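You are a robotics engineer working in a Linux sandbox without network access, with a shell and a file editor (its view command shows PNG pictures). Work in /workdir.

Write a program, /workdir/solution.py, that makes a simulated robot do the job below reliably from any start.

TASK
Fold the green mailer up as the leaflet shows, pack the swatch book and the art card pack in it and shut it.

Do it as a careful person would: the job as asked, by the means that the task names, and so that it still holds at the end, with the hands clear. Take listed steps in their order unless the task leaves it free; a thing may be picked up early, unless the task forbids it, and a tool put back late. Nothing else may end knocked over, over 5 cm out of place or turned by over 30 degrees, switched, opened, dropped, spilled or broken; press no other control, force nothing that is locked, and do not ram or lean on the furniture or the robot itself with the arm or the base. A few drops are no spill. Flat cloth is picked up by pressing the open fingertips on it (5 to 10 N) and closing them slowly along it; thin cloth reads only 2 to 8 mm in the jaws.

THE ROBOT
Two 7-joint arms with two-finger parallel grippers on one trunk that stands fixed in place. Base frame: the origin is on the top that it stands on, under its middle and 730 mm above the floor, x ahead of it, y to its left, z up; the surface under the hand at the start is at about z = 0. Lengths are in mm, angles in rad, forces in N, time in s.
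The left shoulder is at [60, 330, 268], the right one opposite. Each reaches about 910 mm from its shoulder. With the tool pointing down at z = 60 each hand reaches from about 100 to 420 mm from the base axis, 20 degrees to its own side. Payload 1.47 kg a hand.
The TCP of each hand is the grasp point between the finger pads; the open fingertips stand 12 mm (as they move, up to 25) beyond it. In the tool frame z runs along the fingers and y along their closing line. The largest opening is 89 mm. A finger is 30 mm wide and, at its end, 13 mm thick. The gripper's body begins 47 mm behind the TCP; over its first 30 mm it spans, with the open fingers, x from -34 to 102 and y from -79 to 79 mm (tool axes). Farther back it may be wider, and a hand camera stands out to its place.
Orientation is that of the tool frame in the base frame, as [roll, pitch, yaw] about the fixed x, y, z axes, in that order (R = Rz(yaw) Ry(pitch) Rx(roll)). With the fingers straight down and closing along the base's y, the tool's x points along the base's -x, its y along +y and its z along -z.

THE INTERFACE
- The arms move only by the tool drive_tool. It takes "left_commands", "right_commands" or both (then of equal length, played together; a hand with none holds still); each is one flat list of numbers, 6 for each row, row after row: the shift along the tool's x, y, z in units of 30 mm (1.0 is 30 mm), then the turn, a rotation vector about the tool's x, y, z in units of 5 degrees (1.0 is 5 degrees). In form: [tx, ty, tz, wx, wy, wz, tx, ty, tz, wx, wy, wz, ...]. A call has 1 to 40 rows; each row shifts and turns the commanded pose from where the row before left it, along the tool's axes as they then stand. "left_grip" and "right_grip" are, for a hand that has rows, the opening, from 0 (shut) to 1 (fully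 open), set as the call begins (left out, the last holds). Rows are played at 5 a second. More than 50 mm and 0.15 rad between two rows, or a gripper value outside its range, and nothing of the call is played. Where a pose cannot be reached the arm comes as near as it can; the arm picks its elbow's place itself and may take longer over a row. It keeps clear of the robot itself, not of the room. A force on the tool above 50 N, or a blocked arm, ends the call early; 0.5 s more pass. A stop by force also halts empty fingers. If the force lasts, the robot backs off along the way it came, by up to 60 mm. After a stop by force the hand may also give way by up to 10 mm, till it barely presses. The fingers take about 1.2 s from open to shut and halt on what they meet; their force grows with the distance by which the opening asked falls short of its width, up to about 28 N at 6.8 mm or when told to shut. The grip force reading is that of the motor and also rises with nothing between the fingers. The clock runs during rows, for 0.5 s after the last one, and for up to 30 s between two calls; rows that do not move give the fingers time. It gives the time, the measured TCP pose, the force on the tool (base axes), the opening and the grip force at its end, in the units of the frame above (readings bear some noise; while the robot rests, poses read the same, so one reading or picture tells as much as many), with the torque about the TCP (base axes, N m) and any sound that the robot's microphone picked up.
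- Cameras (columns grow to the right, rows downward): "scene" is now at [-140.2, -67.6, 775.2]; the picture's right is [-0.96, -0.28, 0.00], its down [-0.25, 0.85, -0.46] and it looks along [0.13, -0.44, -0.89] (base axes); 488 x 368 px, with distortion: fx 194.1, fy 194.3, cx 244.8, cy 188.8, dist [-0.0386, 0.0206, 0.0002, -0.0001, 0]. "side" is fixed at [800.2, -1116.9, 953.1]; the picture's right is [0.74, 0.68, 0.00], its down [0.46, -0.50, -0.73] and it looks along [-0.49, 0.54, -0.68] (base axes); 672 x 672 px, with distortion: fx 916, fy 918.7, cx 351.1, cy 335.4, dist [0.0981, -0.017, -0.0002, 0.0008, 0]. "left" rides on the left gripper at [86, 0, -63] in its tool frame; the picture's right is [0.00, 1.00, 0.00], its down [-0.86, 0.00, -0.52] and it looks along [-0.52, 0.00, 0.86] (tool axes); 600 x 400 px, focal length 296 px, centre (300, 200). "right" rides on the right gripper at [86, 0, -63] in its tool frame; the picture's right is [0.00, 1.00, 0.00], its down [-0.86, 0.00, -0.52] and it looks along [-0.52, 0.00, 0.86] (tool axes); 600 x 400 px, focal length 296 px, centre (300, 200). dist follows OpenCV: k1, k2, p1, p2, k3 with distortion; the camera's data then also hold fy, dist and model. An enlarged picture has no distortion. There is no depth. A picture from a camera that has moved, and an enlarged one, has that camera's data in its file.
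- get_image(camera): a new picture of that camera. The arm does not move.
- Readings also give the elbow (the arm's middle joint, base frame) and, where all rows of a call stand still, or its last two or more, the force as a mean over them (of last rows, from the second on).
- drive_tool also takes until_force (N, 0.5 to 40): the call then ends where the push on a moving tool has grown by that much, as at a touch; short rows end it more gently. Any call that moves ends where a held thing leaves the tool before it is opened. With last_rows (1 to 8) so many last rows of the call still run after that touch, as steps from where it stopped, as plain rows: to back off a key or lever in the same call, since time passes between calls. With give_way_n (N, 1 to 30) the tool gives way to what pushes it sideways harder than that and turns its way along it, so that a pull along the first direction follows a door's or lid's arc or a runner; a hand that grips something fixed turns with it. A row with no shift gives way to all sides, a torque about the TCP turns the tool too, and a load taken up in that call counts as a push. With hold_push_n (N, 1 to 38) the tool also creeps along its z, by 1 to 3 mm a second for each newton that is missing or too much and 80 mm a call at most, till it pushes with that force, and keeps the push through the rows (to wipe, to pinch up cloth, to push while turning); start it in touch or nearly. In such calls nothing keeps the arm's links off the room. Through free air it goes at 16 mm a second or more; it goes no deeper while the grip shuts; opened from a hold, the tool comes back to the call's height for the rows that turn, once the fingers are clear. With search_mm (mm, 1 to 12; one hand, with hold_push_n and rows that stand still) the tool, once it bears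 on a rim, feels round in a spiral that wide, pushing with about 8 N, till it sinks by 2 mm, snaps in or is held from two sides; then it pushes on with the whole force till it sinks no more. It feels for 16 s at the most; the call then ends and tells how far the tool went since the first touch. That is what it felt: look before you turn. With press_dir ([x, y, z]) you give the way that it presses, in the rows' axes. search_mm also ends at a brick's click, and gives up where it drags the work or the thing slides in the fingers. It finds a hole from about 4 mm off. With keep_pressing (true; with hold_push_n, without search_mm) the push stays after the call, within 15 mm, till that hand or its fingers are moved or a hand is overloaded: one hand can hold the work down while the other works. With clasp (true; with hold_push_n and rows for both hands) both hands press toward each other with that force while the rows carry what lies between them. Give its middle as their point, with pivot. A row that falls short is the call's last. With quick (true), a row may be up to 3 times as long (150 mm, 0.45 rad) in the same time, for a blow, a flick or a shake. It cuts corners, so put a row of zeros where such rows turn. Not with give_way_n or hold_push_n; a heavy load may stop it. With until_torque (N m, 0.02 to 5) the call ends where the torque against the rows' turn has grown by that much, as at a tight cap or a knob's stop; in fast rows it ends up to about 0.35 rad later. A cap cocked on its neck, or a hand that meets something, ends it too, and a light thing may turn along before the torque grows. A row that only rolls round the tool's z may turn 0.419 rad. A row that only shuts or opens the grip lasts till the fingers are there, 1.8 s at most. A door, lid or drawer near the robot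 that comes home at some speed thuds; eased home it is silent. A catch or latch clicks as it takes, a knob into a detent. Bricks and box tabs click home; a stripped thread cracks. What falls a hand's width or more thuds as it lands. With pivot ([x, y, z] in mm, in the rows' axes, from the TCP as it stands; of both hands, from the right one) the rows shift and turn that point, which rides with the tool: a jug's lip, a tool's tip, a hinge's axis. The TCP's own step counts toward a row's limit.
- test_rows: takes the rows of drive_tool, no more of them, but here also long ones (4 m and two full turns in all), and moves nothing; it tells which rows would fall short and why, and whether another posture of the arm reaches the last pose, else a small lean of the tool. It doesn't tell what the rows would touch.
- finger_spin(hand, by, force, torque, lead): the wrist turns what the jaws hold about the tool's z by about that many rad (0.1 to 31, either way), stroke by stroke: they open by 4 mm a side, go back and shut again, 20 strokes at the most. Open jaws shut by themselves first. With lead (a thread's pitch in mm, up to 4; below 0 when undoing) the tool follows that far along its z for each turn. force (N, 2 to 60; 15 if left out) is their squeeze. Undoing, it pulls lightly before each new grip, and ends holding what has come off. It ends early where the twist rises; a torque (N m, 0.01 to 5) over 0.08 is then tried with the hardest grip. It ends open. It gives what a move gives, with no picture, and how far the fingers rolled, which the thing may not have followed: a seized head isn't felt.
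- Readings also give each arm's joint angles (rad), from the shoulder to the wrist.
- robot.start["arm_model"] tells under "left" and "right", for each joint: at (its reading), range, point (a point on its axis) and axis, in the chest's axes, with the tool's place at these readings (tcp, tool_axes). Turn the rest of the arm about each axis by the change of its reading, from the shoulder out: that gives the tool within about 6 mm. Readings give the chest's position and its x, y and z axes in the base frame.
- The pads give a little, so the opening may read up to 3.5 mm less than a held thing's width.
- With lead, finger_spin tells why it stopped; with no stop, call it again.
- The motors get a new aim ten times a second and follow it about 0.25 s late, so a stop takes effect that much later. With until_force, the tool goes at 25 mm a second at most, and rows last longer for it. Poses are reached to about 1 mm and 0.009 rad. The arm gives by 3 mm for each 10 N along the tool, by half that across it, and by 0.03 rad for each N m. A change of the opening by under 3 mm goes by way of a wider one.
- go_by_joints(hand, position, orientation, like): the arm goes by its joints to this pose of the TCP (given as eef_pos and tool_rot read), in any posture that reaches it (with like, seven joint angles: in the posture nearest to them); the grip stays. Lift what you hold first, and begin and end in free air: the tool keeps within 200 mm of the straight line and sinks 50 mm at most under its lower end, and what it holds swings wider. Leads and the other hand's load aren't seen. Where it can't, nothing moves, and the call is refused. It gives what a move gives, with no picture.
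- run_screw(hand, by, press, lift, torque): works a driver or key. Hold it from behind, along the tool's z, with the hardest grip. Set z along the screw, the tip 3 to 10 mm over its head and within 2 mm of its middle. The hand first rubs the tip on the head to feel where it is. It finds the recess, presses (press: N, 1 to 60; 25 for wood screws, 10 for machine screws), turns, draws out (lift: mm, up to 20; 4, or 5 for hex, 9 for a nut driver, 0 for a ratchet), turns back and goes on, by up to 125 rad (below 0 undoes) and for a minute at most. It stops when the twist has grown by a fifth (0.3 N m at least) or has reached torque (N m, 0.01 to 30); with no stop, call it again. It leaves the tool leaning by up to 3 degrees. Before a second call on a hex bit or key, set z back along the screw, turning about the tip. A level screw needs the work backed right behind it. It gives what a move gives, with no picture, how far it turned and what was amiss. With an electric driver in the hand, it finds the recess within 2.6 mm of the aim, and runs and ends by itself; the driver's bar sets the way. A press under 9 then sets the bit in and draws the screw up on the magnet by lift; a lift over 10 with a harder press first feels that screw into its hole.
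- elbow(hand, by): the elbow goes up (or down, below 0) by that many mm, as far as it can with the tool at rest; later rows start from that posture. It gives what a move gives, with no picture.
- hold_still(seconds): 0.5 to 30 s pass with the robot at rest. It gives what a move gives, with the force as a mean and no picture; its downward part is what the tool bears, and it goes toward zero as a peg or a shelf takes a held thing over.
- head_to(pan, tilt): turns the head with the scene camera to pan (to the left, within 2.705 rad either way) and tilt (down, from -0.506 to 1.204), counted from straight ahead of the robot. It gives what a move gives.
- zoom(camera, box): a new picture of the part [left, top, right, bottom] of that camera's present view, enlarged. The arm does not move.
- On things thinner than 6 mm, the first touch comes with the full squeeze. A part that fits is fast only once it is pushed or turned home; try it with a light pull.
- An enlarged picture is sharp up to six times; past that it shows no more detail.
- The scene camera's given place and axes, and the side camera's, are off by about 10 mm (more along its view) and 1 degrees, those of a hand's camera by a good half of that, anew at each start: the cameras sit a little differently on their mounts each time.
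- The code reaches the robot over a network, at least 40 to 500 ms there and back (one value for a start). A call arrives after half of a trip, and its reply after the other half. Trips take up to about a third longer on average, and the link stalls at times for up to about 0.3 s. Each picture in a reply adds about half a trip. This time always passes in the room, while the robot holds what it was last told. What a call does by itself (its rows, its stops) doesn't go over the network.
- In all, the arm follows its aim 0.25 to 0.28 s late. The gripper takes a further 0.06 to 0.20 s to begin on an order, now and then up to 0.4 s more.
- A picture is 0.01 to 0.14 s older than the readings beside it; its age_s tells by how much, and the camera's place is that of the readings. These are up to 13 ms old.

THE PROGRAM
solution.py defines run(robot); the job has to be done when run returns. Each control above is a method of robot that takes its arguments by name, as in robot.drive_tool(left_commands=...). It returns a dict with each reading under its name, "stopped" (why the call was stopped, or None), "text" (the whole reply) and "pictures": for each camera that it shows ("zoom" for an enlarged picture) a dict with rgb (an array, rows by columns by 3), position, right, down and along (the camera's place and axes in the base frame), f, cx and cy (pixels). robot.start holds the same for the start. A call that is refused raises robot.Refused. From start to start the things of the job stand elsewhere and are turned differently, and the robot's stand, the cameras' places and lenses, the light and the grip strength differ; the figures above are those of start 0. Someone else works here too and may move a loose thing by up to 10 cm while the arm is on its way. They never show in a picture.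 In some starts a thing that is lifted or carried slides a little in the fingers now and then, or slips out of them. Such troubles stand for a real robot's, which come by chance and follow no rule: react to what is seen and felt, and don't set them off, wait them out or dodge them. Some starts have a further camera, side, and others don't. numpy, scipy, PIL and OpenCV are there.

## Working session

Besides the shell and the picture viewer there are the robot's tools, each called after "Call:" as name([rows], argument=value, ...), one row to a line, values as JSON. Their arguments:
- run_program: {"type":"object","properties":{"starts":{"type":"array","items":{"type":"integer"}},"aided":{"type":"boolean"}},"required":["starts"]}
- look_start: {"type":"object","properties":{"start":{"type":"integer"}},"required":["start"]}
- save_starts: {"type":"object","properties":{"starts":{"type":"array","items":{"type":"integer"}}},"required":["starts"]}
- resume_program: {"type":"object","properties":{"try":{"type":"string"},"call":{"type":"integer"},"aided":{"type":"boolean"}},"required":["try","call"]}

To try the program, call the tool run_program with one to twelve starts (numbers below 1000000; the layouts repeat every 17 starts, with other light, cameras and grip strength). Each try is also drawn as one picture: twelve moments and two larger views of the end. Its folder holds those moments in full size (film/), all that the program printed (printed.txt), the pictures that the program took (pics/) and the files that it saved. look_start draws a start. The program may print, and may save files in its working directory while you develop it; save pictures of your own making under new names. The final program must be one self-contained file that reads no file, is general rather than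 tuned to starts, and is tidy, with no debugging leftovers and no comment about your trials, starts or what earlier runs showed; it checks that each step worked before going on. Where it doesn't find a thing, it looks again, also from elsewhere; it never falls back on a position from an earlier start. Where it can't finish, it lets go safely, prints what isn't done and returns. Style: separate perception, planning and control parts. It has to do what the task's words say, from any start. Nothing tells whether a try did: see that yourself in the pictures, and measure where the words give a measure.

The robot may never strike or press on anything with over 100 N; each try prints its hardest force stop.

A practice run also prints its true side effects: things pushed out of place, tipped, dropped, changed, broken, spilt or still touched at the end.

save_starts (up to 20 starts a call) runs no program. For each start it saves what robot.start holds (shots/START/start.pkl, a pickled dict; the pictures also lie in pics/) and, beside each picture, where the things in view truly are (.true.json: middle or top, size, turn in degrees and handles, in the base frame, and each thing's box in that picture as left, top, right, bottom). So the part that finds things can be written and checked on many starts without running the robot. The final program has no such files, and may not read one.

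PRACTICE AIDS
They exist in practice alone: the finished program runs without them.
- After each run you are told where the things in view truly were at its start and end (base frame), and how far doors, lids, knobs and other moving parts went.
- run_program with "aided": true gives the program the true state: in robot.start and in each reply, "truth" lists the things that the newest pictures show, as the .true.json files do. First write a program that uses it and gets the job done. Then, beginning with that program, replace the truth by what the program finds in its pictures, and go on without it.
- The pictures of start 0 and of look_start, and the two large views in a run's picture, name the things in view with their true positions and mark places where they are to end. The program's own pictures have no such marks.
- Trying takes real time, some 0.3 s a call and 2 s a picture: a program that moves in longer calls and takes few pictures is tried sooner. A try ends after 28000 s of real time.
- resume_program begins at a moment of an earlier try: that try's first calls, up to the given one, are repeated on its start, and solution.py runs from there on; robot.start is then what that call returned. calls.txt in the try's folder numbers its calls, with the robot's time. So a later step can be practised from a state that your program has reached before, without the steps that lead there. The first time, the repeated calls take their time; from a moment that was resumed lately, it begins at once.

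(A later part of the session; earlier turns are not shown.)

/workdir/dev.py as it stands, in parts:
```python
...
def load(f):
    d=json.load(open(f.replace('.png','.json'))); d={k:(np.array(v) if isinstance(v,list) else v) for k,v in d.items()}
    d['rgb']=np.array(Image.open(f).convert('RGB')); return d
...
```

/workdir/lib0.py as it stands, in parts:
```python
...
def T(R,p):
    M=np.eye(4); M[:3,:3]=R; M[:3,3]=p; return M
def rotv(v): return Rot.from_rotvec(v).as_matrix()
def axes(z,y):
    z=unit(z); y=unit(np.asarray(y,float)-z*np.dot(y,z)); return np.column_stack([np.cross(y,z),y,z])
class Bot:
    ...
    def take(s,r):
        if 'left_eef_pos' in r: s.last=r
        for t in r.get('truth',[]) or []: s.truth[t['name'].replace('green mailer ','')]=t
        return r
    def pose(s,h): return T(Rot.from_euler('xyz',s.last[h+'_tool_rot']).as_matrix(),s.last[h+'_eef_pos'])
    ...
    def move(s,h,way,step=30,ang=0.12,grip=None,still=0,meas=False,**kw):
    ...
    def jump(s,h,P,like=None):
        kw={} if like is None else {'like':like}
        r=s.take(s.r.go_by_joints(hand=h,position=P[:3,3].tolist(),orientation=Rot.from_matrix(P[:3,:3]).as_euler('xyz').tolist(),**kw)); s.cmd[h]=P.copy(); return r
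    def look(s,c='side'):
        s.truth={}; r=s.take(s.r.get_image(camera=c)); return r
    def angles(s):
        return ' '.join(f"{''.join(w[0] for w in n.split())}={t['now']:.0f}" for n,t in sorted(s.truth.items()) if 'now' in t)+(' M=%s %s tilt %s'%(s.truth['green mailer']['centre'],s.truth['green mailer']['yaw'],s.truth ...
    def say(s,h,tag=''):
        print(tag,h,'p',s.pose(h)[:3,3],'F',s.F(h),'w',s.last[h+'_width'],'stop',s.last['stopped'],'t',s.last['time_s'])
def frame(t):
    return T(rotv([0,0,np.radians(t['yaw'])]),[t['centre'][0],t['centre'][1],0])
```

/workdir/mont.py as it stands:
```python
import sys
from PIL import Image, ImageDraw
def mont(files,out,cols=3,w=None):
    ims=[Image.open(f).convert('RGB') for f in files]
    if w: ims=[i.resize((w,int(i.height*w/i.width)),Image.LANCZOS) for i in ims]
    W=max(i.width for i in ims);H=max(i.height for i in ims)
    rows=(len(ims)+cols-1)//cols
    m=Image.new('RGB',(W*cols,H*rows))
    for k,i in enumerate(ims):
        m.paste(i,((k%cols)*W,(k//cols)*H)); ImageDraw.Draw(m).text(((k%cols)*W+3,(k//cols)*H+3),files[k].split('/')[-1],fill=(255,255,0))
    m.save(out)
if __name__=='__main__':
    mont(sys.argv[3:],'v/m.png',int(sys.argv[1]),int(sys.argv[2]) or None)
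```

Call:
run_program(starts=[6], aided=true)

```text
start 6: the program ran to its end; ended at 49 s after 26 calls; force stops 0; side effects: none; picture: runs/006_start6/film.png
truly, at the start (base frame, mm): green mailer middle [265.0, -9.0, 2.0], turned 92.0 degrees; swatch book middle [246.0, -392.0, 9.0], turned 88.0 degrees; green mailer inside top [261.0, -9.0, 3.0], turned 92.0 degrees; art card pack middle [262.0, 266.0, 9.0], turned 38.0 degrees; green mailer right front ear middle [344.0, 104.0, 2.0], turned to -0.0 degrees (shut 90.0, open 0.0); green mailer front wall middle [349.0, -5.0, 2.0], turned to -0.0 degrees (shut 90.0, open 0.0); green mailer right outer wall middle [260.0, 110.0, 2.0], turned to -0.0 degrees (shut 90.0, open 0.0); green mailer right wall top middle [259.0, 144.0, 2.0], turned to 0.0 degrees (shut 90.0, open 0.0); green mailer right inner wall middle [257.0, 177.0, 2.0], turned to 0.0 degrees (shut 90.0, open 0.0); green mailer left front ear middle [353.0, -114.0, 2.0], turned to -0.0 degrees (shut 90.0, open 0.0); green mailer left inner wall middle [273.0, -195.0, 2.0], turned to 0.0 degrees (shut 90.0, open 0.0); green mailer right back ear middle [178.0, 96.0, 2.0], turned to 0.0 degrees (shut 90.0, open 0.0); green mailer left wall top middle [272.0, -161.0, 2.0], turned to 0.0 degrees (shut 90.0, open 0.0); green mailer back wall middle [181.0, -12.0, 2.0], turned to -0.0 degrees (shut 90.0, open 0.0); green mailer left outer wall middle [271.0, -128.0, 2.0], turned to -0.0 degrees (shut 90.0, open 0.0); green mailer left back ear middle [187.0, -121.0, 2.0], turned to 0.0 degrees (shut 90.0, open 0.0)
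truly, at the end (base frame, mm): green mailer middle [265.0, -9.0, 2.0], turned 92.0 degrees; swatch book middle [246.0, -392.0, 9.0], turned 88.0 degrees; green mailer inside top [261.0, -9.0, 3.0], turned 92.0 degrees; art card pack middle [262.0, 266.0, 9.0], turned 38.0 degrees; green mailer right front ear middle [344.0, 104.0, 2.0], turned to -0.0 degrees (shut 90.0, open 0.0); green mailer front wall middle [349.0, -5.0, 2.0], turned to -0.0 degrees (shut 90.0, open 0.0); green mailer left front ear middle [353.0, -114.0, 2.0], turned to -0.0 degrees (shut 90.0, open 0.0); green mailer right outer wall middle [260.0, 110.0, 2.0], turned to -0.0 degrees (shut 90.0, open 0.0); green mailer right wall top middle [259.0, 144.0, 2.0], turned to 0.0 degrees (shut 90.0, open 0.0); green mailer right inner wall middle [257.0, 177.0, 2.0], turned to 0.0 degrees (shut 90.0, open 0.0); green mailer left outer wall middle [271.0, -128.0, 2.0], turned to -0.0 degrees (shut 90.0, open 0.0); green mailer left wall top middle [272.0, -161.0, 2.0], turned to 0.0 degrees (shut 90.0, open 0.0); green mailer right back ear middle [178.0, 96.0, 2.0], turned to 0.0 degrees (shut 90.0, open 0.0); green mailer left inner wall middle [273.0, -195.0, 2.0], turned to 0.0 degrees (shut 90.0, open 0.0); green mailer back wall middle [181.0, -12.0, 2.0], turned to -0.0 degrees (shut 90.0, open 0.0); green mailer left back ear middle [187.0, -121.0, 2.0], turned to 0.0 degrees (shut 90.0, open 0.0)
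truly, parts that move: green mailer right front ear turns from 90 (shut) to 0 (open) degrees: -0 at the start, -0 to -0 on the way, -0 at the end; green mailer front wall turns from 90 (shut) to 0 (open) degrees: -0 at the start, -0 to -0 on the way, -0 at the end; green mailer right outer wall turns from 90 (shut) to 0 (open) degrees: -0 at the start, -0 to -0 on the way, -0 at the end; green mailer right wall top turns from 90 (shut) to 0 (open) degrees: 0 at the start, 0 to 0 on the way, 0 at the end; green mailer right inner wall turns from 90 (shut) to 0 (open) degrees: 0 at the start, 0 to 0 on the way, 0 at the end; green mailer left front ear turns from 90 (shut) to 0 (open) degrees: -0 at the start, -0 to -0 on the way, -0 at the end; green mailer left inner wall turns from 90 (shut) to 0 (open) degrees: 0 at the start, 0 to 0 on the way, 0 at the end; green mailer right back ear turns from 90 (shut) to 0 (open) degrees: 0 at the start, 0 to 0 on the way, 0 at the end
[1.3, -0.709, -0.737, 2.166, -0.454, 1.545, -2.431]
[] 1.2 None
[] 2.3 None
[367.0, -264.7, 310.4] [1.229, -0.82, -0.691, 2.29, -0.487, 1.545, -2.414] [29.7, -517.8, 498.8]
[('hardest press of base, trunk or arm so far', '108 N'), ('stops so far', 1)] 4.7 stopped in row 2 (right hand): the arm was blocked (upper arm on something outside); the commanded pose is now the measured one
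[351.0, -278.5, 292.8] [1.234, -0.923, -0.702, 2.37, -0.541, 1.571, -2.375] [24.3, -538.6, 475.3]
[('hardest press of base, trunk or arm so far', '108 N'), ('stops so far', 2)] 6.7 stopped in row 2 (right hand): the arm was blocked (upper arm on something outside); the commanded pose is now the measured one
[341.6, -286.1, 282.0] [1.258, -0.993, -0.719, 2.412, -0.585, 1.602, -2.342] [22.9, -555.2, 460.5]
[('hardest press of base, trunk or arm so far', '108 N'), ('stops so far', 3)] 8.7 stopped in row 3 (right hand): the arm was blocked (upper arm on something outside); the commanded pose is now the measured one
[333.4, -294.5, 274.4] [1.283, -1.068, -0.733, 2.442, -0.625, 1.644, -2.307] [28.8, -568.0, 439.9]
[('hardest press of base, trunk or arm so far', '108 N'), ('stops so far', 3)] 11.1 None
[('hardest press of base, trunk or arm so far', '108 N'), ('stops so far', 3)] 12.8 None
[[ 0.  -1.   0. ]
 [-0.5  0.   0.9]
 [-0.9  0.  -0.5]] [ 0.  1. -0.]
[('hardest press of base, trunk or arm so far', '108 N'), ('stops so far', 3)] 19.0 None
[[-0.9  0.  -0.5]
 [-0.5  0.   0.9]
 [ 0.   1.   0. ]]
 left p [448.6  99.5 199.8] F [ 0.5  0.8 -0.3] w 88.8 stop None t 25.1
[3.136, -0.002, -1.571]
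 left p [448.5  99.5 199.8] F [ 0.  -0.3  0.7] w 26.4 stop None t 29.0
[3.136, -0.002, -1.571]
 left p [448.5  99.5 199.7] F [-0.5 -0.3  0.8] w 0.0 stop None t 32.5
[3.136, -0.002, -1.571]
 left p [448.9 100.  199.9] F [0.4 0.3 0.5] w 88.3 stop None t 40.5
[-3.14, -0.003, -3.142]
 left p [448.9 100.  199.9] F [0.4 0.8 0. ] w 27.0 stop None t 44.4
[-3.14, -0.003, -3.142]
 left p [448.9 100.  199.8] F [-0.4  0.5 -0.7] w 0.0 stop None t 47.9
[-3.14, -0.003, -3.142]
```

```bash
cd /workdir; ls runs/006_start6/pics/*.png | tr '\n' ' '; python3 mont.py 3 0 runs/006_start6/pics/*zoom.png; cp v/m.png v/a.png;  python3 mont.py 2 600 runs/006_start6/pics/00[1-9]_s*.png runs/006_start6/pics/01*_s*.png
```

```text
runs/006_start6/pics/000_left.png runs/006_start6/pics/000_right.png runs/006_start6/pics/000_scene.png runs/006_start6/pics/000_side.png runs/006_start6/pics/007_side.png runs/006_start6/pics/008_scene.png runs/006_start6/pics/016_zoom.png runs/006_start6/pics/018_zoom.png runs/006_start6/pics/021_zoom.png runs/006_start6/pics/022_right.png runs/006_start6/pics/026_zoom.png runs/006_start6/pics/028_zoom.png runs/006_start6/pics/031_zoom.png runs/006_start6/pics/032_right.png Traceback (most recent call last):
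  File "/workdir/mont.py", line 13, in <module>
    mont(sys.argv[3:],'v/m.png',int(sys.argv[1]),int(sys.argv[2]) or None)
    ~~~~^^^^^^^^^^^^^^^^^^^^^^^^^^^^^^^^^^^^^^^^^^^^^^^^^^^^^^^^^^^^^^^^^^
  File "/workdir/mont.py", line 4, in mont
    ims=[Image.open(f).convert('RGB') for f in files]
         ~~~~~~~~~~^^^
    fp = builtins.open(filename, "rb")
FileNotFoundError: [Errno 2] No such file or directory: 'runs/006_start6/pics/01*_s*.png'
```

View /workdir/v/a.png

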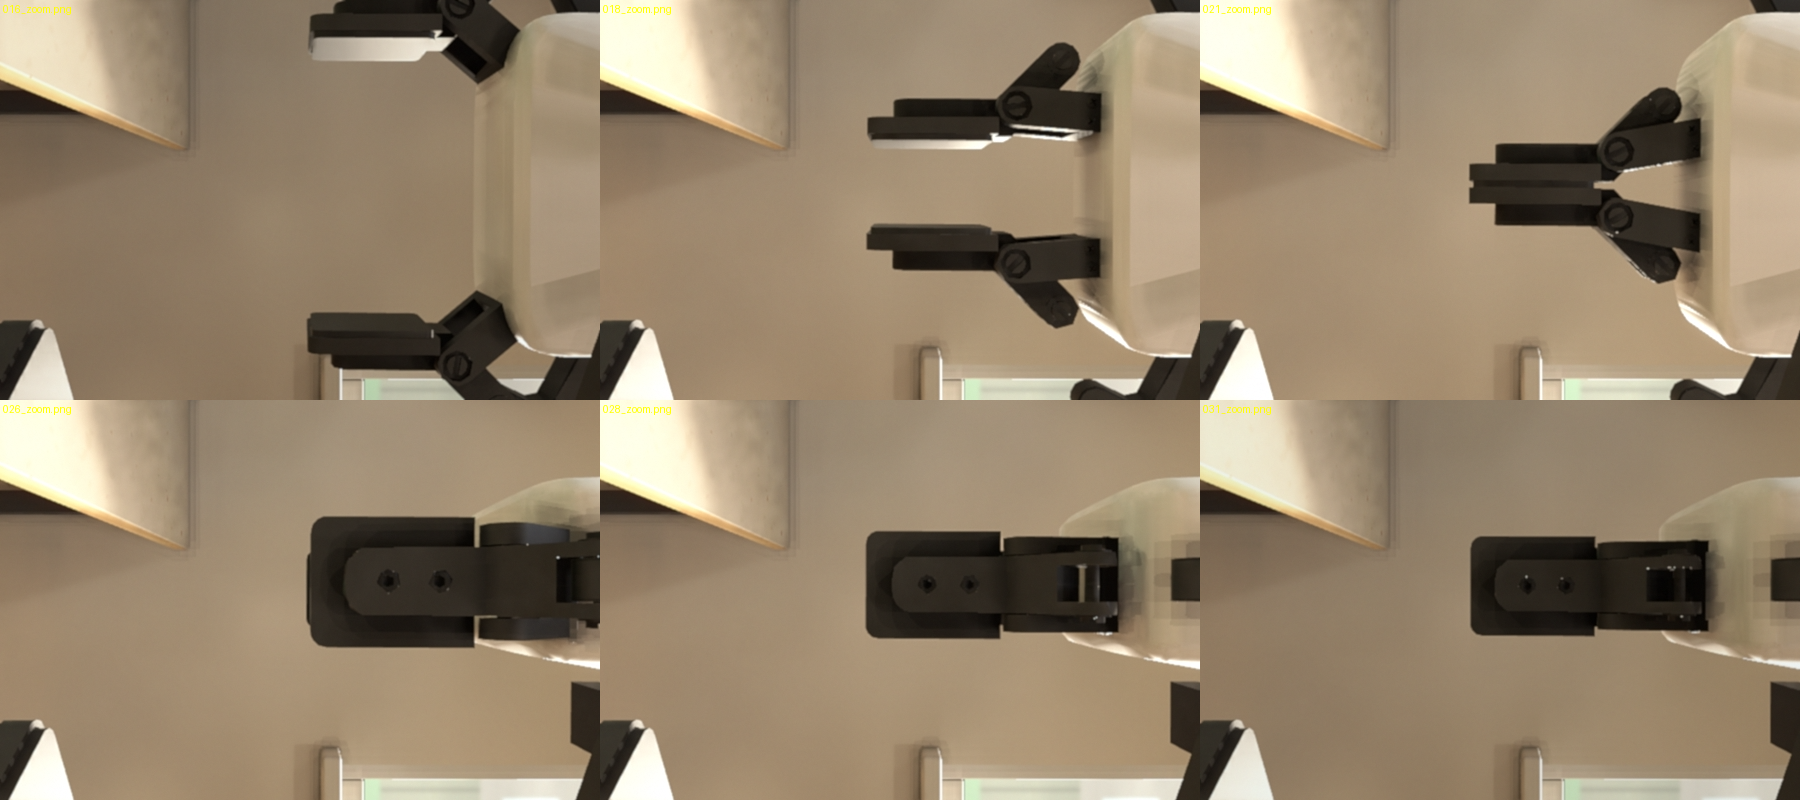

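```bash
cd /workdir
python3 -c "
import pickle,numpy as np
from scipy.spatial.transform import Rotation as Rot
np.set_printoptions(precision=3,suppress=True,linewidth=200)
for s in (0,6,15):
  st=pickle.load(open(f'shots/{s}/start.pkl','rb'))
  for h in ('left','right'):
    m=st['arm_model'][h]
    ax=np.array(m['axis']);pt=np.array(m['point']);q=np.array(m['at']); tcp=np.array(m['tcp']); R=np.array(m['tool_axes']).T
    # bring to zero
    el=np.array(st[h+'_elbow'])-st['chest position']
    for i in range(7):
        Q=Rot.from_rotvec(-q[i]*ax[i]/np.linalg.norm(ax[i])).as_matrix()
        for j in range(i+1,7): ax[j]=Q@ax[j]; pt[j]=Q@(pt[j]-pt[i])+pt[i]
        tcp=Q@(tcp-pt[i])+pt[i]; R=Q@R
        if i<3: el=Q@(el-pt[i])+pt[i]
    print(s,h,ax.round(2).tolist(),pt.round(1).tolist(),tcp,R.round(3).tolist(),el)
for s in range(17):
  st=pickle.load(open(f'shots/{s}/start.pkl','rb'))
  print(s,st['left_joint angles'],st['left_elbow'],st['right_joint angles'],st['right_elbow'])
"; python3 mont.py 2 600 runs/006_start6/pics/007_side.png runs/006_start6/pics/008_scene.png
```

```text
0 left [[0.0, 0.0, -1.0], [0.0, 1.0, 0.0], [0.0, -0.0, -1.0], [0.0, 1.0, 0.0], [-0.0, 0.0, -1.0], [0.0, 1.0, 0.0], [-0.0, 0.0, -1.0]] [[60.0, 330.0, 0.0], [60.0, 330.0, 0.0], [60.0, 330.0, 293.0], [112.5, 330.0, 293.0], [35.0, 330.0, 635.5], [35.0, 330.0, 635.5], [-41.1, 330.0, 732.5]] [-41.088 329.966 882.285] [[-1.0, 0.0, 0.0], [-0.0, -1.0, -0.0], [0.0, -0.0, 1.0]] [111.313 327.729 295.349]
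0 right [[0.0, 0.0, 1.0], [-0.0, 1.0, 0.0], [-0.0, -0.0, 1.0], [0.0, 1.0, -0.0], [-0.0, -0.0, 1.0], [-0.0, 1.0, 0.0], [-0.0, -0.0, 1.0]] [[60.0, -330.0, 0.0], [60.0, -330.0, 0.0], [60.0, -330.0, 293.1], [112.5, -330.0, 293.0], [34.9, -330.0, 635.5], [34.9, -330.0, 635.5], [-41.0, -330.0, 732.5]] [ -40.915 -330.053  882.335] [[-1.0, 0.0, -0.0], [-0.0, -1.0, -0.0], [-0.0, -0.0, 1.0]] [ 112.861 -329.764  294.078]
6 left [[0.0, 0.0, -1.0], [0.0, 1.0, 0.0], [-0.0, -0.0, -1.0], [0.0, 1.0, -0.0], [0.0, -0.0, -1.0], [-0.0, 1.0, -0.0], [0.0, -0.0, -1.0]] [[60.0, 330.0, 0.0], [60.0, 330.0, 0.0], [60.0, 330.0, 293.0], [112.5, 330.1, 293.1], [35.0, 330.0, 635.6], [35.0, 330.0, 635.6], [-40.9, 330.0, 732.6]] [-40.959 330.058 882.376] [[-1.0, -0.0, -0.0], [0.0, -1.0, 0.0], [-0.0, 0.0, 1.0]] [112.318 330.34  290.646]
6 right [[0.0, 0.0, 1.0], [0.0, 1.0, 0.0], [0.0, 0.0, 1.0], [0.0, 1.0, -0.0], [0.0, 0.0, 1.0], [0.0, 1.0, -0.0], [0.0, 0.0, 1.0]] [[60.0, -330.0, 0.0], [60.0, -330.0, 0.0], [60.0, -330.0, 293.1], [112.5, -330.0, 293.0], [35.1, -330.0, 635.6], [35.1, -330.0, 635.6], [-40.9, -329.9, 732.6]] [ -40.863 -329.92   882.383] [[-1.0, -0.0, 0.0], [0.0, -1.0, 0.0], [0.0, 0.0, 1.0]] [ 112.617 -330.157  289.763]
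15 left [[0.0, 0.0, -1.0], [0.0, 1.0, 0.0], [-0.0, -0.0, -1.0], [-0.0, 1.0, 0.0], [0.0, 0.0, -1.0], [-0.0, 1.0, 0.0], [0.0, 0.0, -1.0]] [[60.0, 330.0, 0.0], [60.0, 330.0, 0.0], [60.0, 330.0, 293.0], [112.6, 330.0, 293.1], [35.1, 330.0, 635.5], [35.1, 330.0, 635.5], [-40.9, 330.0, 732.5]] [-40.944 329.999 882.289] [[-1.0, 0.0, -0.0], [-0.0, -1.0, -0.0], [-0.0, -0.0, 1.0]] [113.316 331.557 296.39 ]
15 right [[0.0, 0.0, 1.0], [0.0, 1.0, 0.0], [-0.0, -0.0, 1.0], [0.0, 1.0, 0.0], [-0.0, -0.0, 1.0], [0.0, 1.0, -0.0], [-0.0, 0.0, 1.0]] [[60.0, -330.0, 0.0], [60.0, -330.0, 0.0], [60.0, -330.0, 293.1], [112.5, -330.0, 293.1], [35.1, -330.0, 635.5], [35.1, -330.0, 635.5], [-40.9, -330.0, 732.4]] [ -40.955 -330.078  882.234] [[-1.0, -0.0, -0.0], [0.0, -1.0, 0.0], [-0.0, 0.0, 1.0]] [ 113.724 -332.007  294.297]
0 [0.693, 0.267, 0.08, 1.628, -0.023, 1.248, -2.365] [153.5, 244.0, 539.7] [-1.471, -0.234, -0.073, 2.267, -0.019, 1.108, 1.607] [54.6, -313.7, 566.5]
1 [0.333, 0.328, 0.36, 1.611, -0.12, 1.223, -2.426] [188.0, 264.8, 531.2] [-1.524, -0.265, -0.023, 2.112, -0.007, 1.295, 1.597] [54.1, -305.7, 564.7]
2 [0.634, 0.284, 0.141, 1.728, -0.044, 1.133, -2.354] [160.2, 245.8, 534.1] [-1.546, -0.257, -0.003, 2.187, -0.002, 1.211, 1.592] [61.6, -307.6, 562.8]
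3 [0.606, 0.302, 0.187, 1.705, -0.061, 1.14, -2.332] [168.1, 243.6, 532.1] [-1.386, -0.267, -0.14, 1.986, -0.037, 1.419, 1.627] [48.2, -304.4, 565.7]
4 [0.543, 0.209, 0.209, 1.62, -0.045, 1.316, -2.382] [151.5, 263.6, 544.2] [-1.529, -0.257, -0.019, 2.178, -0.005, 1.222, 1.595] [56.6, -307.1, 565.2]
5 [1.424, -0.665, -0.902, 2.3, -0.524, 1.328, -2.361] [77.7, 490.6, 516.4] [0.506, -0.056, 0.024, 2.073, 0.002, 1.124, -2.613] [93.1, -311.2, 564.9]
6 [0.737, -0.215, -0.059, 2.091, -0.014, 1.265, -2.459] [54.3, 339.9, 563.1] [1.3, -0.709, -0.737, 2.166, -0.454, 1.545, -2.431] [51.6, -492.8, 513.2]
7 [0.552, 0.208, 0.197, 1.482, -0.04, 1.457, -2.393] [147.9, 262.0, 542.9] [-1.433, -0.232, -0.103, 2.271, -0.026, 1.103, 1.62] [52.6, -311.3, 568.1]
8 [0.539, 0.192, 0.199, 1.6, -0.038, 1.353, -2.398] [144.9, 264.6, 545.1] [-1.449, -0.251, -0.093, 2.213, -0.024, 1.18, 1.613] [52.8, -307.8, 566.2]
9 [0.696, 0.274, 0.084, 1.613, -0.024, 1.257, -2.358] [156.0, 244.8, 535.8] [-1.484, -0.257, -0.059, 2.182, -0.016, 1.216, 1.606] [53.3, -308.1, 564.1]
10 [0.447, 0.209, 0.314, 1.614, -0.066, 1.328, -2.372] [152.3, 268.7, 545.3] [-1.527, -0.267, -0.019, 2.098, -0.005, 1.311, 1.597] [57.6, -302.9, 564.1]
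11 [0.756, 0.335, 0.066, 1.389, -0.023, 1.419, -2.32] [161.9, 227.2, 527.2] [-1.525, -0.264, -0.023, 1.986, -0.005, 1.419, 1.597] [58.4, -303.4, 563.4]
12 [0.731, 0.312, 0.08, 1.506, -0.026, 1.325, -2.33] [160.8, 233.3, 532.2] [-1.525, -0.262, -0.023, 2.155, -0.005, 1.248, 1.597] [56.1, -305.6, 564.9]
13 [0.778, 0.115, 0.108, 1.751, -0.012, 1.278, -2.253] [117.6, 265.1, 555.1] [-1.004, -0.433, 0.365, 2.194, 0.154, 1.356, 2.438] [33.2, -252.1, 555.0]
14 [0.529, 0.161, 0.185, 1.642, -0.03, 1.34, -2.423] [138.7, 270.1, 547.0] [-1.539, -0.267, -0.01, 2.094, -0.003, 1.312, 1.593] [58.1, -304.0, 566.4]
15 [-1.515, -0.265, -0.03, 1.991, -0.009, 1.414, 1.599] [55.4, 304.1, 567.7] [0.695, 0.269, 0.082, 1.613, -0.023, 1.262, -2.361] [158.4, -244.9, 537.1]
16 [0.543, 0.209, 0.208, 1.609, -0.044, 1.328, -2.384] [150.1, 262.9, 544.6] [-1.529, -0.257, -0.019, 2.183, -0.005, 1.215, 1.595] [58.9, -304.9, 563.8]
```

View /workdir/v/m.png

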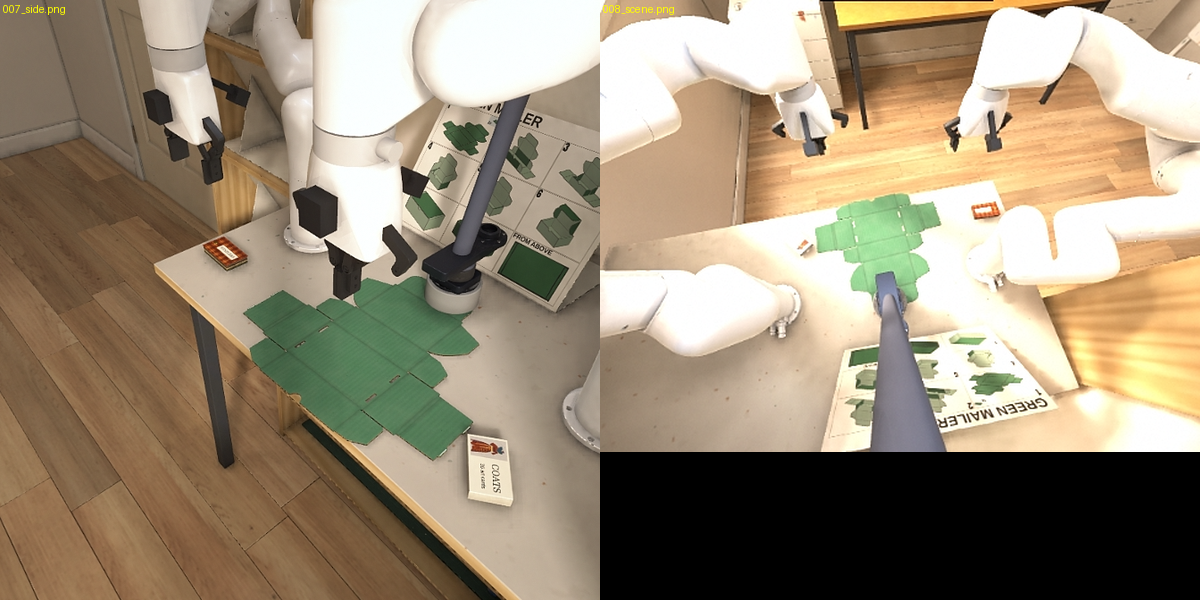

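```bash
cd /workdir; cat >> lib0.py <<'E'
Z=np.array([0,0,1.])
def tip(w): return 12.2+np.sqrt(55**2-(w/2-8.985)**2)-42.04
PTS=np.array([[0,0,0],[0,0,0],[0,0,293],[52.5,0,293],[-25,0,635.5],[-25,0,635.5],[-101,0,732.5]])
LO=np.array([-3.054,-2.024,-3.054,-0.052,-3.054,-1.658,-3.054]);HI=np.array([3.054,2.059,3.054,3.159,3.054,3.106,3.054])
def fk(h,q):
    sg=1 if h=='right' else -1
    R=np.eye(3); p=np.array([60,-330.*sg,268]); prev=np.zeros(3); ax=[];pt=[]
    for i in range(7):
        p=p+R@(PTS[i]-prev); prev=PTS[i]; c,s=np.cos(q[i]),np.sin(q[i])
        if i%2: a=R[:,1]; R=R@np.array([[c,0,s],[0,1,0],[-s,0,c]])
        else: a=R[:,2]*sg; s*=sg; R=R@np.array([[c,-s,0],[s,c,0],[0,0,1]])
        ax.append(a);pt.append(p)
    return T(R@np.diag([-1,-1,1]),p+R@[0,0,149.8]),np.array(ax),np.array(pt)
def ik(h,P,q,it=60,pull=0.3):
    q=np.array(q,float)
    for k in range(it):
        X,ax,pt=fk(h,q)
        e=np.r_[(P[:3,3]-X[:3,3])/300,Rot.from_matrix(P[:3,:3]@X[:3,:3].T).as_rotvec()]
        J=np.vstack([np.cross(ax,X[:3,3]-pt).T/300,ax.T])
        Ji=J.T@np.linalg.inv(J@J.T+1e-4*np.eye(6))
        g=np.zeros(7); g[2]=-q[2]*pull*(k<it-8)
        d=Ji@e+(np.eye(7)-Ji@J)@g
        q=np.clip(q+d*min(1,0.4/(np.abs(d).max()+1e-9)),LO+0.05,HI-0.05)
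    return q,np.linalg.norm(e)
def seed(h,P):
    sg=1 if h=='right' else -1
    a=np.arctan2(P[1,3]+330*sg,P[0,3]-60); best=None
    for q7 in(-2.5,-1,1,2.5):
        q,e=ik(h,P,[a*sg,0,0,2,0,1.1,q7])
        c=e*100+0.1*abs(q[6])+abs(q[2])+0.3*abs(q[4])
        if best is None or c<best[0]: best=(c,q,e)
    return best[1],best[2]
def goto(b,h,P):
    q,e=seed(h,P); print('goto',h,np.round(q,2).tolist(),round(e,3)); r=b.jump(h,P,like=q.tolist()); print('   got',r[h+'_joint angles'],r['stopped']); return r
def hinge_pose(H,u,beta,w,feat,uz,flip=1):
    """hand leaning outward by beta; feat = offset along outer dir of the reference tip point"""
    b=np.radians(beta); zt=-Z*np.cos(b)-u*np.sin(b); n=u*np.cos(b)-Z*np.sin(b)
    p=H+u*uz[0]+Z*uz[1]
    return T(axes(zt,n*flip),p-tip(w)*zt-feat*n)
E
cat > exp.py <<'E'
def run(robot):
    b=Bot(robot)
    h='left'
    def MM(): return frame(b.truth['green mailer'])
    def rep(tag):
        b.say(h,tag); print('    mom',b.last[h+'_moment'],'ff',b.last[h+'_finger_force']); b.look(); print('    ',b.angles())
    M=MM(); u=-M[:3,1]; H=(M@[35,-54,0,1])[:3]
    w=56
    P=lambda beta,w,uz: hinge_pose(H,u,beta,w,-w/2-12.2,uz,1)
    b.move(h,b.cmd[h],grip=w/88.9,still=1)
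    goto(b,h,P(1.5,w,(-4,60)))
    b.move(h,P(1.5,w,(-4,8)),still=2)
    b.move(h,P(1.5,w,(-4,0)),step=2,until_force=4); b.say(h,'touch')
    b.move(h,P(1.5,w,(-4,1)),still=2); b.say(h,'press')
    w=47
    b.move(h,P(1.5,w,(-1,0.5)),grip=w/88.9,step=1,still=4); rep('squeeze')
    for be in (-5,-12,-20,-30,-45):
        b.move(h,P(be,w,(-1,0.5)),ang=0.04,still=2); rep('tilt%d'%be)
    b.move(h,P(-45,56,(-1,0.5)),grip=56/88.9,still=4); rep('open')
    b.move(h,P(-45,56,(-30,60)),still=4); rep('away')
    b.take(robot.hold_still(seconds=10)); rep('later')
E
cat lib0.py exp.py > solution.py
```

```text
(no output)
```

Call:
run_program(starts=[11], aided=true)

```text
start 11: the program ran to its end; ended at 38 s after 23 calls; force stops 0; side effects: none; picture: runs/007_start11/film.png
truly, at the start (base frame, mm): green mailer middle [183.0, -136.0, 2.0], turned 67.0 degrees; swatch book middle [235.0, -498.0, 9.0], turned -14.0 degrees; green mailer inside top [179.0, -134.0, 3.0], turned 67.0 degrees; art card pack middle [239.0, 204.0, 9.0], turned -97.0 degrees; green mailer right front ear middle [302.0, -68.0, 2.0], turned to -0.0 degrees (shut 90.0, open 0.0); green mailer front wall middle [260.0, -169.0, 2.0], turned to 0.0 degrees (shut 90.0, open 0.0); green mailer right wall top middle [242.0, 5.0, 2.0], turned to 0.0 degrees (shut 90.0, open 0.0); green mailer right inner wall middle [255.0, 35.0, 2.0], turned to 0.0 degrees (shut 90.0, open 0.0); green mailer right outer wall middle [229.0, -26.0, 2.0], turned to -0.0 degrees (shut 90.0, open 0.0); green mailer left front ear middle [217.0, -269.0, 2.0], turned to -0.0 degrees (shut 90.0, open 0.0); green mailer right back ear middle [148.0, -4.0, 2.0], turned to 0.0 degrees (shut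 90.0, open 0.0)
truly, at the end (base frame, mm): green mailer middle [183.0, -137.0, 2.0], turned 67.0 degrees; swatch book middle [235.0, -498.0, 9.0], turned -14.0 degrees; art card pack middle [239.0, 204.0, 9.0], turned -97.0 degrees; green mailer front wall middle [260.0, -170.0, 2.0], turned to 0.1 degrees (shut 90.0, open 0.0); green mailer right front ear middle [302.0, -69.0, 2.0], turned to 0.0 degrees (shut 90.0, open 0.0); green mailer right outer wall middle [229.0, -27.0, 2.0], turned to 0.0 degrees (shut 90.0, open 0.0); green mailer right wall top middle [242.0, 4.0, 2.0], turned to -0.0 degrees (shut 90.0, open 0.0); green mailer back wall middle [105.0, -104.0, 2.0], turned to -0.0 degrees (shut 90.0, open 0.0); green mailer right back ear middle [149.0, -4.0, 2.0], turned to 0.0 degrees (shut 90.0, open 0.0); green mailer left front ear middle [217.0, -269.0, 2.0], turned to 0.0 degrees (shut 90.0, open 0.0); green mailer right inner wall middle [255.0, 35.0, 2.0], turned to -0.0 degrees (shut 90.0, open 0.0); green mailer left outer wall middle [137.0, -246.0, 2.0], turned to 0.0 degrees (shut 90.0, open 0.0); green mailer left back ear middle [64.0, -205.0, 2.0], turned to 0.0 degrees (shut 90.0, open 0.0); green mailer left wall top middle [123.0, -278.0, 2.0], turned to -0.0 degrees (shut 90.0, open 0.0); green mailer lid middle [29.0, -72.0, 2.0], turned to -0.0 degrees (shut 90.0, open 0.0); green mailer right lid wing middle [67.0, 20.0, 2.0], turned to 0.0 degrees (shut 90.0, open 0.0)
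truly, parts that move: green mailer right front ear turns from 90 (shut) to 0 (open) degrees: -0 at the start, -0 to -0 on the way, 0 at the end; green mailer front wall turns from 90 (shut) to 0 (open) degrees: 0 at the start, 0 to 0.1 on the way, 0.1 at the end; green mailer right wall top turns from 90 (shut) to 0 (open) degrees: 0 at the start, 0 to 0 on the way, -0 at the end; green mailer right inner wall turns from 90 (shut) to 0 (open) degrees: 0 at the start, 0 to 0 on the way, -0 at the end; green mailer right outer wall turns from 90 (shut) to 0 (open) degrees: -0 at the start, -0 to -0 on the way, 0 at the end; green mailer left front ear turns from 90 (shut) to 0 (open) degrees: -0 at the start, -0 to -0 on the way, 0 at the end; green mailer right back ear turns from 90 (shut) to 0 (open) degrees: 0 at the start, 0 to 0 on the way, 0 at the end; green mailer left outer wall turns from 90 (shut) to 0 (open) degrees: -0 at the start, -0 to -0 on the way, 0 at the end
goto left [1.13, 0.37, -0.0, 2.01, 0.02, 0.78, 2.28] 0.0
   got [1.161, 0.368, -0.035, 2.011, 0.042, 0.782, 2.267] None
touch left p [ 280.8 -139.    24.1] F [-0.4  0.5  1. ] w 56.2 stop stopped in row 4 (left hand): the force on the tool changed by as much as was asked; the commanded pose now lies on the row's line, as far along as the tool got t 10.5
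press left p [ 281.  -139.9   23.7] F [0.4 1.7 5.1] w 56.3 stop None t 11.7
squeeze left p [ 279.7 -140.1   25.5] F [ 0.5 -0.6  5.1] w 47.7 stop None t 13.8
    mom [0.02, -0.05, 0.01] ff 0.9
     bw=-0 fw=0 lbe=0 lfe=0 liw=-0 low=-0 lwt=-0 rbe=0 rfe=0 riw=-0 row=0 rwt=-0 M=[182.0, -137.0, 2.0] 67.0 tilt 0
tilt-5 left p [ 276.5 -139.    28.5] F [1.  0.8 3.2] w 47.7 stop None t 15.5
    mom [0.07, 0.07, 0.01] ff 0.2
     bw=-0 fw=0 lbe=0 lfe=0 liw=-0 low=0 lwt=-0 rbe=0 rfe=0 riw=-0 row=0 rwt=-0 M=[182.0, -137.0, 2.0] 67.0 tilt 0
tilt-12 left p [ 272.7 -137.1   31.9] F [0.  1.3 3.7] w 47.1 stop None t 17.4
    mom [0.04, 0.08, 0.02] ff 0.0
     bw=-0 fw=0 lbe=0 lfe=0 liw=-0 low=0 lwt=-0 rbe=0 rfe=0 riw=-0 row=0 rwt=-0 M=[182.0, -137.0, 2.0] 67.0 tilt 0
tilt-20 left p [ 267.8 -135.2   35. ] F [-0.2  0.   4.4] w 47.5 stop None t 19.3
    mom [0.01, 0.12, 0.04] ff 0.2
     bw=-0 fw=0 lbe=0 lfe=0 liw=-0 low=0 lwt=-0 rbe=0 rfe=0 riw=-0 row=0 rwt=-0 M=[182.0, -137.0, 2.0] 67.0 tilt 0
tilt-30 left p [ 262.5 -132.4   38.6] F [ 1.  -0.1  2.8] w 47.3 stop None t 21.3
    mom [-0.01, 0.03, 0.01] ff 0.0
     bw=-0 fw=0 lbe=0 lfe=0 liw=-0 low=0 lwt=-0 rbe=0 rfe=0 riw=-0 row=0 rwt=-0 M=[183.0, -137.0, 2.0] 67.0 tilt 0
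tilt-45 left p [ 255.7 -129.4   41.2] F [-0.3  0.1  2.2] w 47.3 stop None t 23.8
    mom [-0.01, 0.04, 0.01] ff 0.1
     bw=-0 fw=0 lbe=0 lfe=0 liw=-0 low=0 lwt=-0 rbe=0 rfe=0 riw=-0 row=0 rwt=-0 M=[183.0, -137.0, 2.0] 67.0 tilt 0
open left p [ 259.6 -130.9   43.3] F [0.  0.2 2.7] w 56.1 stop None t 25.5
    mom [0.04, 0.06, 0.0] ff 0.0
     bw=-0 fw=0 lbe=0 lfe=0 liw=-0 low=0 lwt=-0 rbe=0 rfe=0 riw=-0 row=0 rwt=-0 M=[183.0, -137.0, 2.0] 67.0 tilt 0
away left p [ 236.7 -121.7  103.9] F [-0.5  0.3 -0.1] w 56.1 stop None t 27.5
    mom [0.0, -0.02, 0.02] ff 0.0
     bw=-0 fw=0 lbe=0 lfe=0 low=0 lwt=-0 l=-0 rbe=0 rfe=0 riw=-0 row=0 rwt=-0 M=[183.0, -137.0, 2.0] 67.0 tilt 0
later left p [ 236.7 -121.6  103.9] F [0.  0.  0.2] w 56.1 stop None t 38.2
    mom [0.01, 0.02, -0.04] ff 0.0
     bw=-0 fw=0 lbe=0 lfe=0 low=0 lwt=-0 l=-0 rbe=0 rfe=0 riw=-0 row=0 rwt=-0 M=[183.0, -137.0, 2.0] 67.0 tilt 0
```

```bash
cd /workdir; cat > exp.py <<'E'
def run(robot):
    b=Bot(robot)
    h='left'
    def MM(): return frame(b.truth['green mailer'])
    def touch(P,d,F=3,dist=10):
        Q=P.copy(); Q[:3,3]+=np.array(d)*dist
        b.move(h,Q,step=2,until_force=F); b.move(h,b.cmd[h],still=3)
        return b.pose(h),b.F(h)
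    D=axes([0,0,-1],[0,1,0])
    b.move(h,b.cmd[h],grip=0,still=1)
    goto(b,h,T(D,[260,60,80]))
    for ax,angs in ((0,(0,4,10,20,30,45)),(1,(-10,-20,-45))):
        for a in angs:
            R=D@rotv(np.eye(3)[ax]*np.radians(a))
            P=T(R,np.array([260,60,18 if a else 5])-24.4*R[:,2])
            b.move(h,P); X,F=touch(P,-Z,dist=22)
            print(ax,a,'tipcentre z %.2f'%(X[2,3]+24.4*X[2,2]),'Rz',np.round(X[2,:3],3).tolist(),F)
            b.move(h,P)
    M=MM(); u=M[:3,0]; H=(M@[213.5,0,0,1])[:3]
    w=88.9
    P=lambda beta,uz: hinge_pose(H,u,beta,w,w/2,uz,1)
    b.move(h,T(D,[260,60,80]),grip=1)
    goto(b,h,P(4,(8,50)))
    b.move(h,P(4,(8,5)))
    X,F=touch(P(4,(8,5)),-Z); E=X@[0,w/2,tip(w),1]; print('pad edge z at table',E[2],F)
    z0=E[2]
    for dz in (0.2,1,1.7,2.4):
        b.move(h,P(4,(5,z0+dz)),still=3); X=b.pose(h); E=X@[0,w/2,tip(w),1]
        b.move(h,P(4,(-4,z0+dz)),step=1,still=3); X=b.pose(h); E=X@[0,w/2,tip(w),1]
        b.look(); print(dz,'u',(E[:3]-H)@u,'z',E[2],b.F(h),b.last['left_width'],b.angles())
        M=MM(); H=(M@[213.5,0,0,1])[:3]
    robot.zoom(camera='left',box=[300,200,600,400])
E
cat lib0.py exp.py > solution.py
```

```text
(no output)
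```

Call:
run_program(starts=[1], aided=true)

```text
start 1: the program ran to its end; ended at 89 s after 56 calls; force stops 0; side effects: mailer right inner is still touched; picture: runs/008_start1/film.png
truly, at the start (base frame, mm): green mailer middle [318.0, -295.0, 2.0], turned 88.0 degrees; swatch book middle [184.0, -553.0, 9.0], turned 160.0 degrees; green mailer inside top [314.0, -295.0, 3.0], turned 88.0 degrees; art card pack middle [190.0, 22.0, 9.0], turned 139.0 degrees; green mailer right front ear middle [404.0, -189.0, 2.0], turned to -0.0 degrees (shut 90.0, open 0.0); green mailer right inner wall middle [324.0, -109.0, 2.0], turned to 0.0 degrees (shut 90.0, open 0.0); green mailer right wall top middle [323.0, -143.0, 2.0], turned to 0.0 degrees (shut 90.0, open 0.0); green mailer right outer wall middle [322.0, -176.0, 2.0], turned to -0.0 degrees (shut 90.0, open 0.0); green mailer front wall middle [402.0, -298.0, 2.0], turned to -0.0 degrees (shut 90.0, open 0.0); green mailer right back ear middle [238.0, -184.0, 2.0], turned to 0.0 degrees (shut 90.0, open 0.0); mailer leaflet middle [-138.0, -410.0, 133.0], turned 88.0 degrees
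truly, at the end (base frame, mm): green mailer middle [316.0, -309.0, 2.0], turned 88.0 degrees; swatch book middle [184.0, -553.0, 9.0], turned 160.0 degrees; green mailer inside top [312.0, -309.0, 3.0], turned 88.0 degrees; art card pack middle [141.0, 43.0, 9.0], turned 142.0 degrees; green mailer right wall top middle [322.0, -156.0, 2.0], turned to -0.0 degrees (shut 90.0, open 0.0); green mailer right inner wall middle [324.0, -123.0, 2.0], turned to -0.0 degrees (shut 90.0, open 0.0); green mailer right outer wall middle [321.0, -190.0, 2.0], turned to -0.0 degrees (shut 90.0, open 0.0); green mailer right back ear middle [237.0, -197.0, 2.0], turned to 0.0 degrees (shut 90.0, open 0.0); green mailer right front ear middle [403.0, -204.0, 2.0], turned to 0.0 degrees (shut 90.0, open 0.0); green mailer right lid wing middle [152.0, -203.0, 2.0], turned to 0.0 degrees (shut 90.0, open 0.0); green mailer back wall middle [231.0, -305.0, 2.0], turned to -0.0 degrees (shut 90.0, open 0.0); green mailer front wall middle [400.0, -312.0, 2.0], turned to -0.0 degrees (shut 90.0, open 0.0); green mailer lid middle [149.0, -302.0, 2.0], turned to 0.0 degrees (shut 90.0, open 0.0); green mailer left outer wall middle [311.0, -428.0, 2.0], turned to 0.0 degrees (shut 90.0, open 0.0); green mailer left back ear middle [229.0, -414.0, 2.0], turned to 0.0 degrees (shut 90.0, open 0.0); green mailer left front ear middle [395.0, -421.0, 2.0], turned to 0.0 degrees (shut 90.0, open 0.0)
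truly, parts that move: green mailer right front ear turns from 90 (shut) to 0 (open) degrees: -0 at the start, -0 to -0 on the way, 0 at the end; green mailer right inner wall turns from 90 (shut) to 0 (open) degrees: 0 at the start, 0 to 0 on the way, -0 at the end; green mailer right wall top turns from 90 (shut) to 0 (open) degrees: 0 at the start, 0 to 0 on the way, -0 at the end; green mailer right outer wall turns from 90 (shut) to 0 (open) degrees: -0 at the start, -0 to -0 on the way, -0 at the end; green mailer front wall turns from 90 (shut) to 0 (open) degrees: -0 at the start, -0 to -0 on the way, -0 at the end; green mailer right back ear turns from 90 (shut) to 0 (open) degrees: 0 at the start, 0 to 0 on the way, 0 at the end; green mailer right lid wing turns from 90 (shut) to 0 (open) degrees: 0 at the start, 0 to 0 on the way, 0 at the end; green mailer back wall turns from 90 (shut) to 0 (open) degrees: -0 at the start, -0 to -0 on the way, -0 at the end
goto left [0.93, -0.17, 0.0, 2.71, 0.0, 0.6, -2.21] 0.0
   got [0.853, -0.169, 0.086, 2.712, 0.019, 0.599, -2.224] None
0 0 tipcentre z 0.00 Rz [-0.002, 0.002, -1.0] [ 0.6 -0.4  0.6]
0 4 tipcentre z 0.46 Rz [-0.002, -0.072, -0.997] [0.3 0.2 1. ]
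0 10 tipcentre z 1.05 Rz [0.002, -0.169, -0.986] [-1.3  0.8  0.4]
0 20 tipcentre z 2.48 Rz [0.004, -0.343, -0.939] [-0.3  0.5  1.3]
0 30 tipcentre z 4.01 Rz [0.0, -0.503, -0.865] [0.2 0.3 1.4]
0 45 tipcentre z 9.92 Rz [-0.01, -0.618, -0.786] [-0.7 -0.2 -0.8]
1 -10 tipcentre z 2.77 Rz [-0.174, -0.002, -0.985] [ 0.5 -0.1 -0.1]
1 -20 tipcentre z 5.20 Rz [-0.346, 0.001, -0.938] [-0.7 -0.2 -1.1]
1 -45 tipcentre z 19.33 Rz [-0.698, -0.0, -0.716] [0.1 1.2 3.1]
goto left [1.03, 0.36, -0.0, 2.1, 0.07, 0.63, -2.2] 0.0
   got [0.984, 0.363, 0.044, 2.094, 0.037, 0.628, -2.178] None
pad edge z at table 0.7271695329752248 [ 0.8 -0.1  0.8]
0.2 u -3.7951459187594305 z 1.1271695329752252 [ 0.4 -0.3  0.3] 88.8 bw=-0 fw=-0 lbe=0 lfe=0 low=0 l=0 rbe=0 rfe=0 riw=-0 rlw=0 row=0 rwt=-0 M=[317.0, -300.0, 2.0] 88.0 tilt 0
1 u -3.13967952130871 z 2.5578414928715425 [0.5 2.  3.6] 88.8 bw=0 fw=-0 lbe=0 lfe=0 low=0 l=0 rbe=0 rfe=0 riw=-0 rlw=0 row=0 rwt=-0 M=[317.0, -303.0, 2.0] 88.0 tilt 0
1.7 u -3.6463943629303657 z 3.0578114085043904 [0.1 0.4 1.5] 88.8 bw=-0 fw=-0 lbe=0 lfe=0 low=0 l=0 rbe=0 rfe=0 riw=-0 rlw=0 row=-0 rwt=0 M=[316.0, -306.0, 2.0] 88.0 tilt 0
2.4 u -3.7358635966215186 z 2.957811408504389 [0.8 0.6 2.5] 88.8 bw=-0 fw=-0 lbe=0 lfe=0 low=0 l=0 rbe=0 rfe=0 riw=-0 rlw=0 row=-0 rwt=-0 M=[316.0, -309.0, 2.0] 88.0 tilt 0
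```

```bash
cd /workdir; cat > exp.py <<'E'
def run(robot):
    b=Bot(robot)
    h='left'
    def MM(): return frame(b.truth['green mailer'])
    def rep(tag):
        X=b.pose(h); w=b.last['left_width']; E=(X@[0,sg*w/2,tip(w),1])[:3]; I=(X@[0,-sg*(w/2+6.3),tip(w),1])[:3]
        b.look(); t=b.truth
        print(tag,'E',np.array([(E-H)@u,E[2]]),'I',np.array([(I-H)@u,I[2]]),'F',np.array([b.F(h)@u,b.F(h)[2]]),'w',w,'ff',b.last[h+'_finger_force'],'fw',t['front wall']['now'],t['green mailer']['centre'],t['green mailer']['tilt'])
    M=MM(); u=-M[:3,1]; H=(M@[35,-54,0,1])[:3]; sg=1
    w=62
    P=lambda beta,w,uz: hinge_pose(H,u,beta,w,-w/2-6.3,uz,1)
    b.move(h,b.cmd[h],grip=w/88.9,still=1)
    goto(b,h,P(2.5,w,(-4,60)))
    b.move(h,P(2.5,w,(-4,8)),still=2)
    b.move(h,P(2.5,w,(-4,-1.5)),step=2,still=2); rep('press')
    robot.zoom(camera='left',box=[150,180,450,380])
    w=56
    b.move(h,P(2.5,w,(-2,-1.5)),grip=w/88.9,step=1,still=4); rep('squeeze')
    w=50
    b.move(h,P(2.5,w,(-1,-1.5)),grip=w/88.9,step=1,still=4); rep('squeeze')
    robot.zoom(camera='left',box=[150,180,450,380])
    for be in (0,-3,-7,-12,-20,-30,-45):
        b.move(h,P(be,w,(-1,-1.5)),ang=0.03,still=2); rep('tilt%d'%be)
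        if be in(-7,-30): robot.zoom(camera='left',box=[150,180,450,380])
    b.move(h,P(-45,66,(-1,0.5)),grip=66/88.9,still=4); rep('open')
    b.move(h,P(-45,66,(-30,60)),still=4); rep('away')
    b.take(robot.hold_still(seconds=10)); rep('later')
E
cat lib0.py exp.py > solution.py
```

```text
(no output)
```

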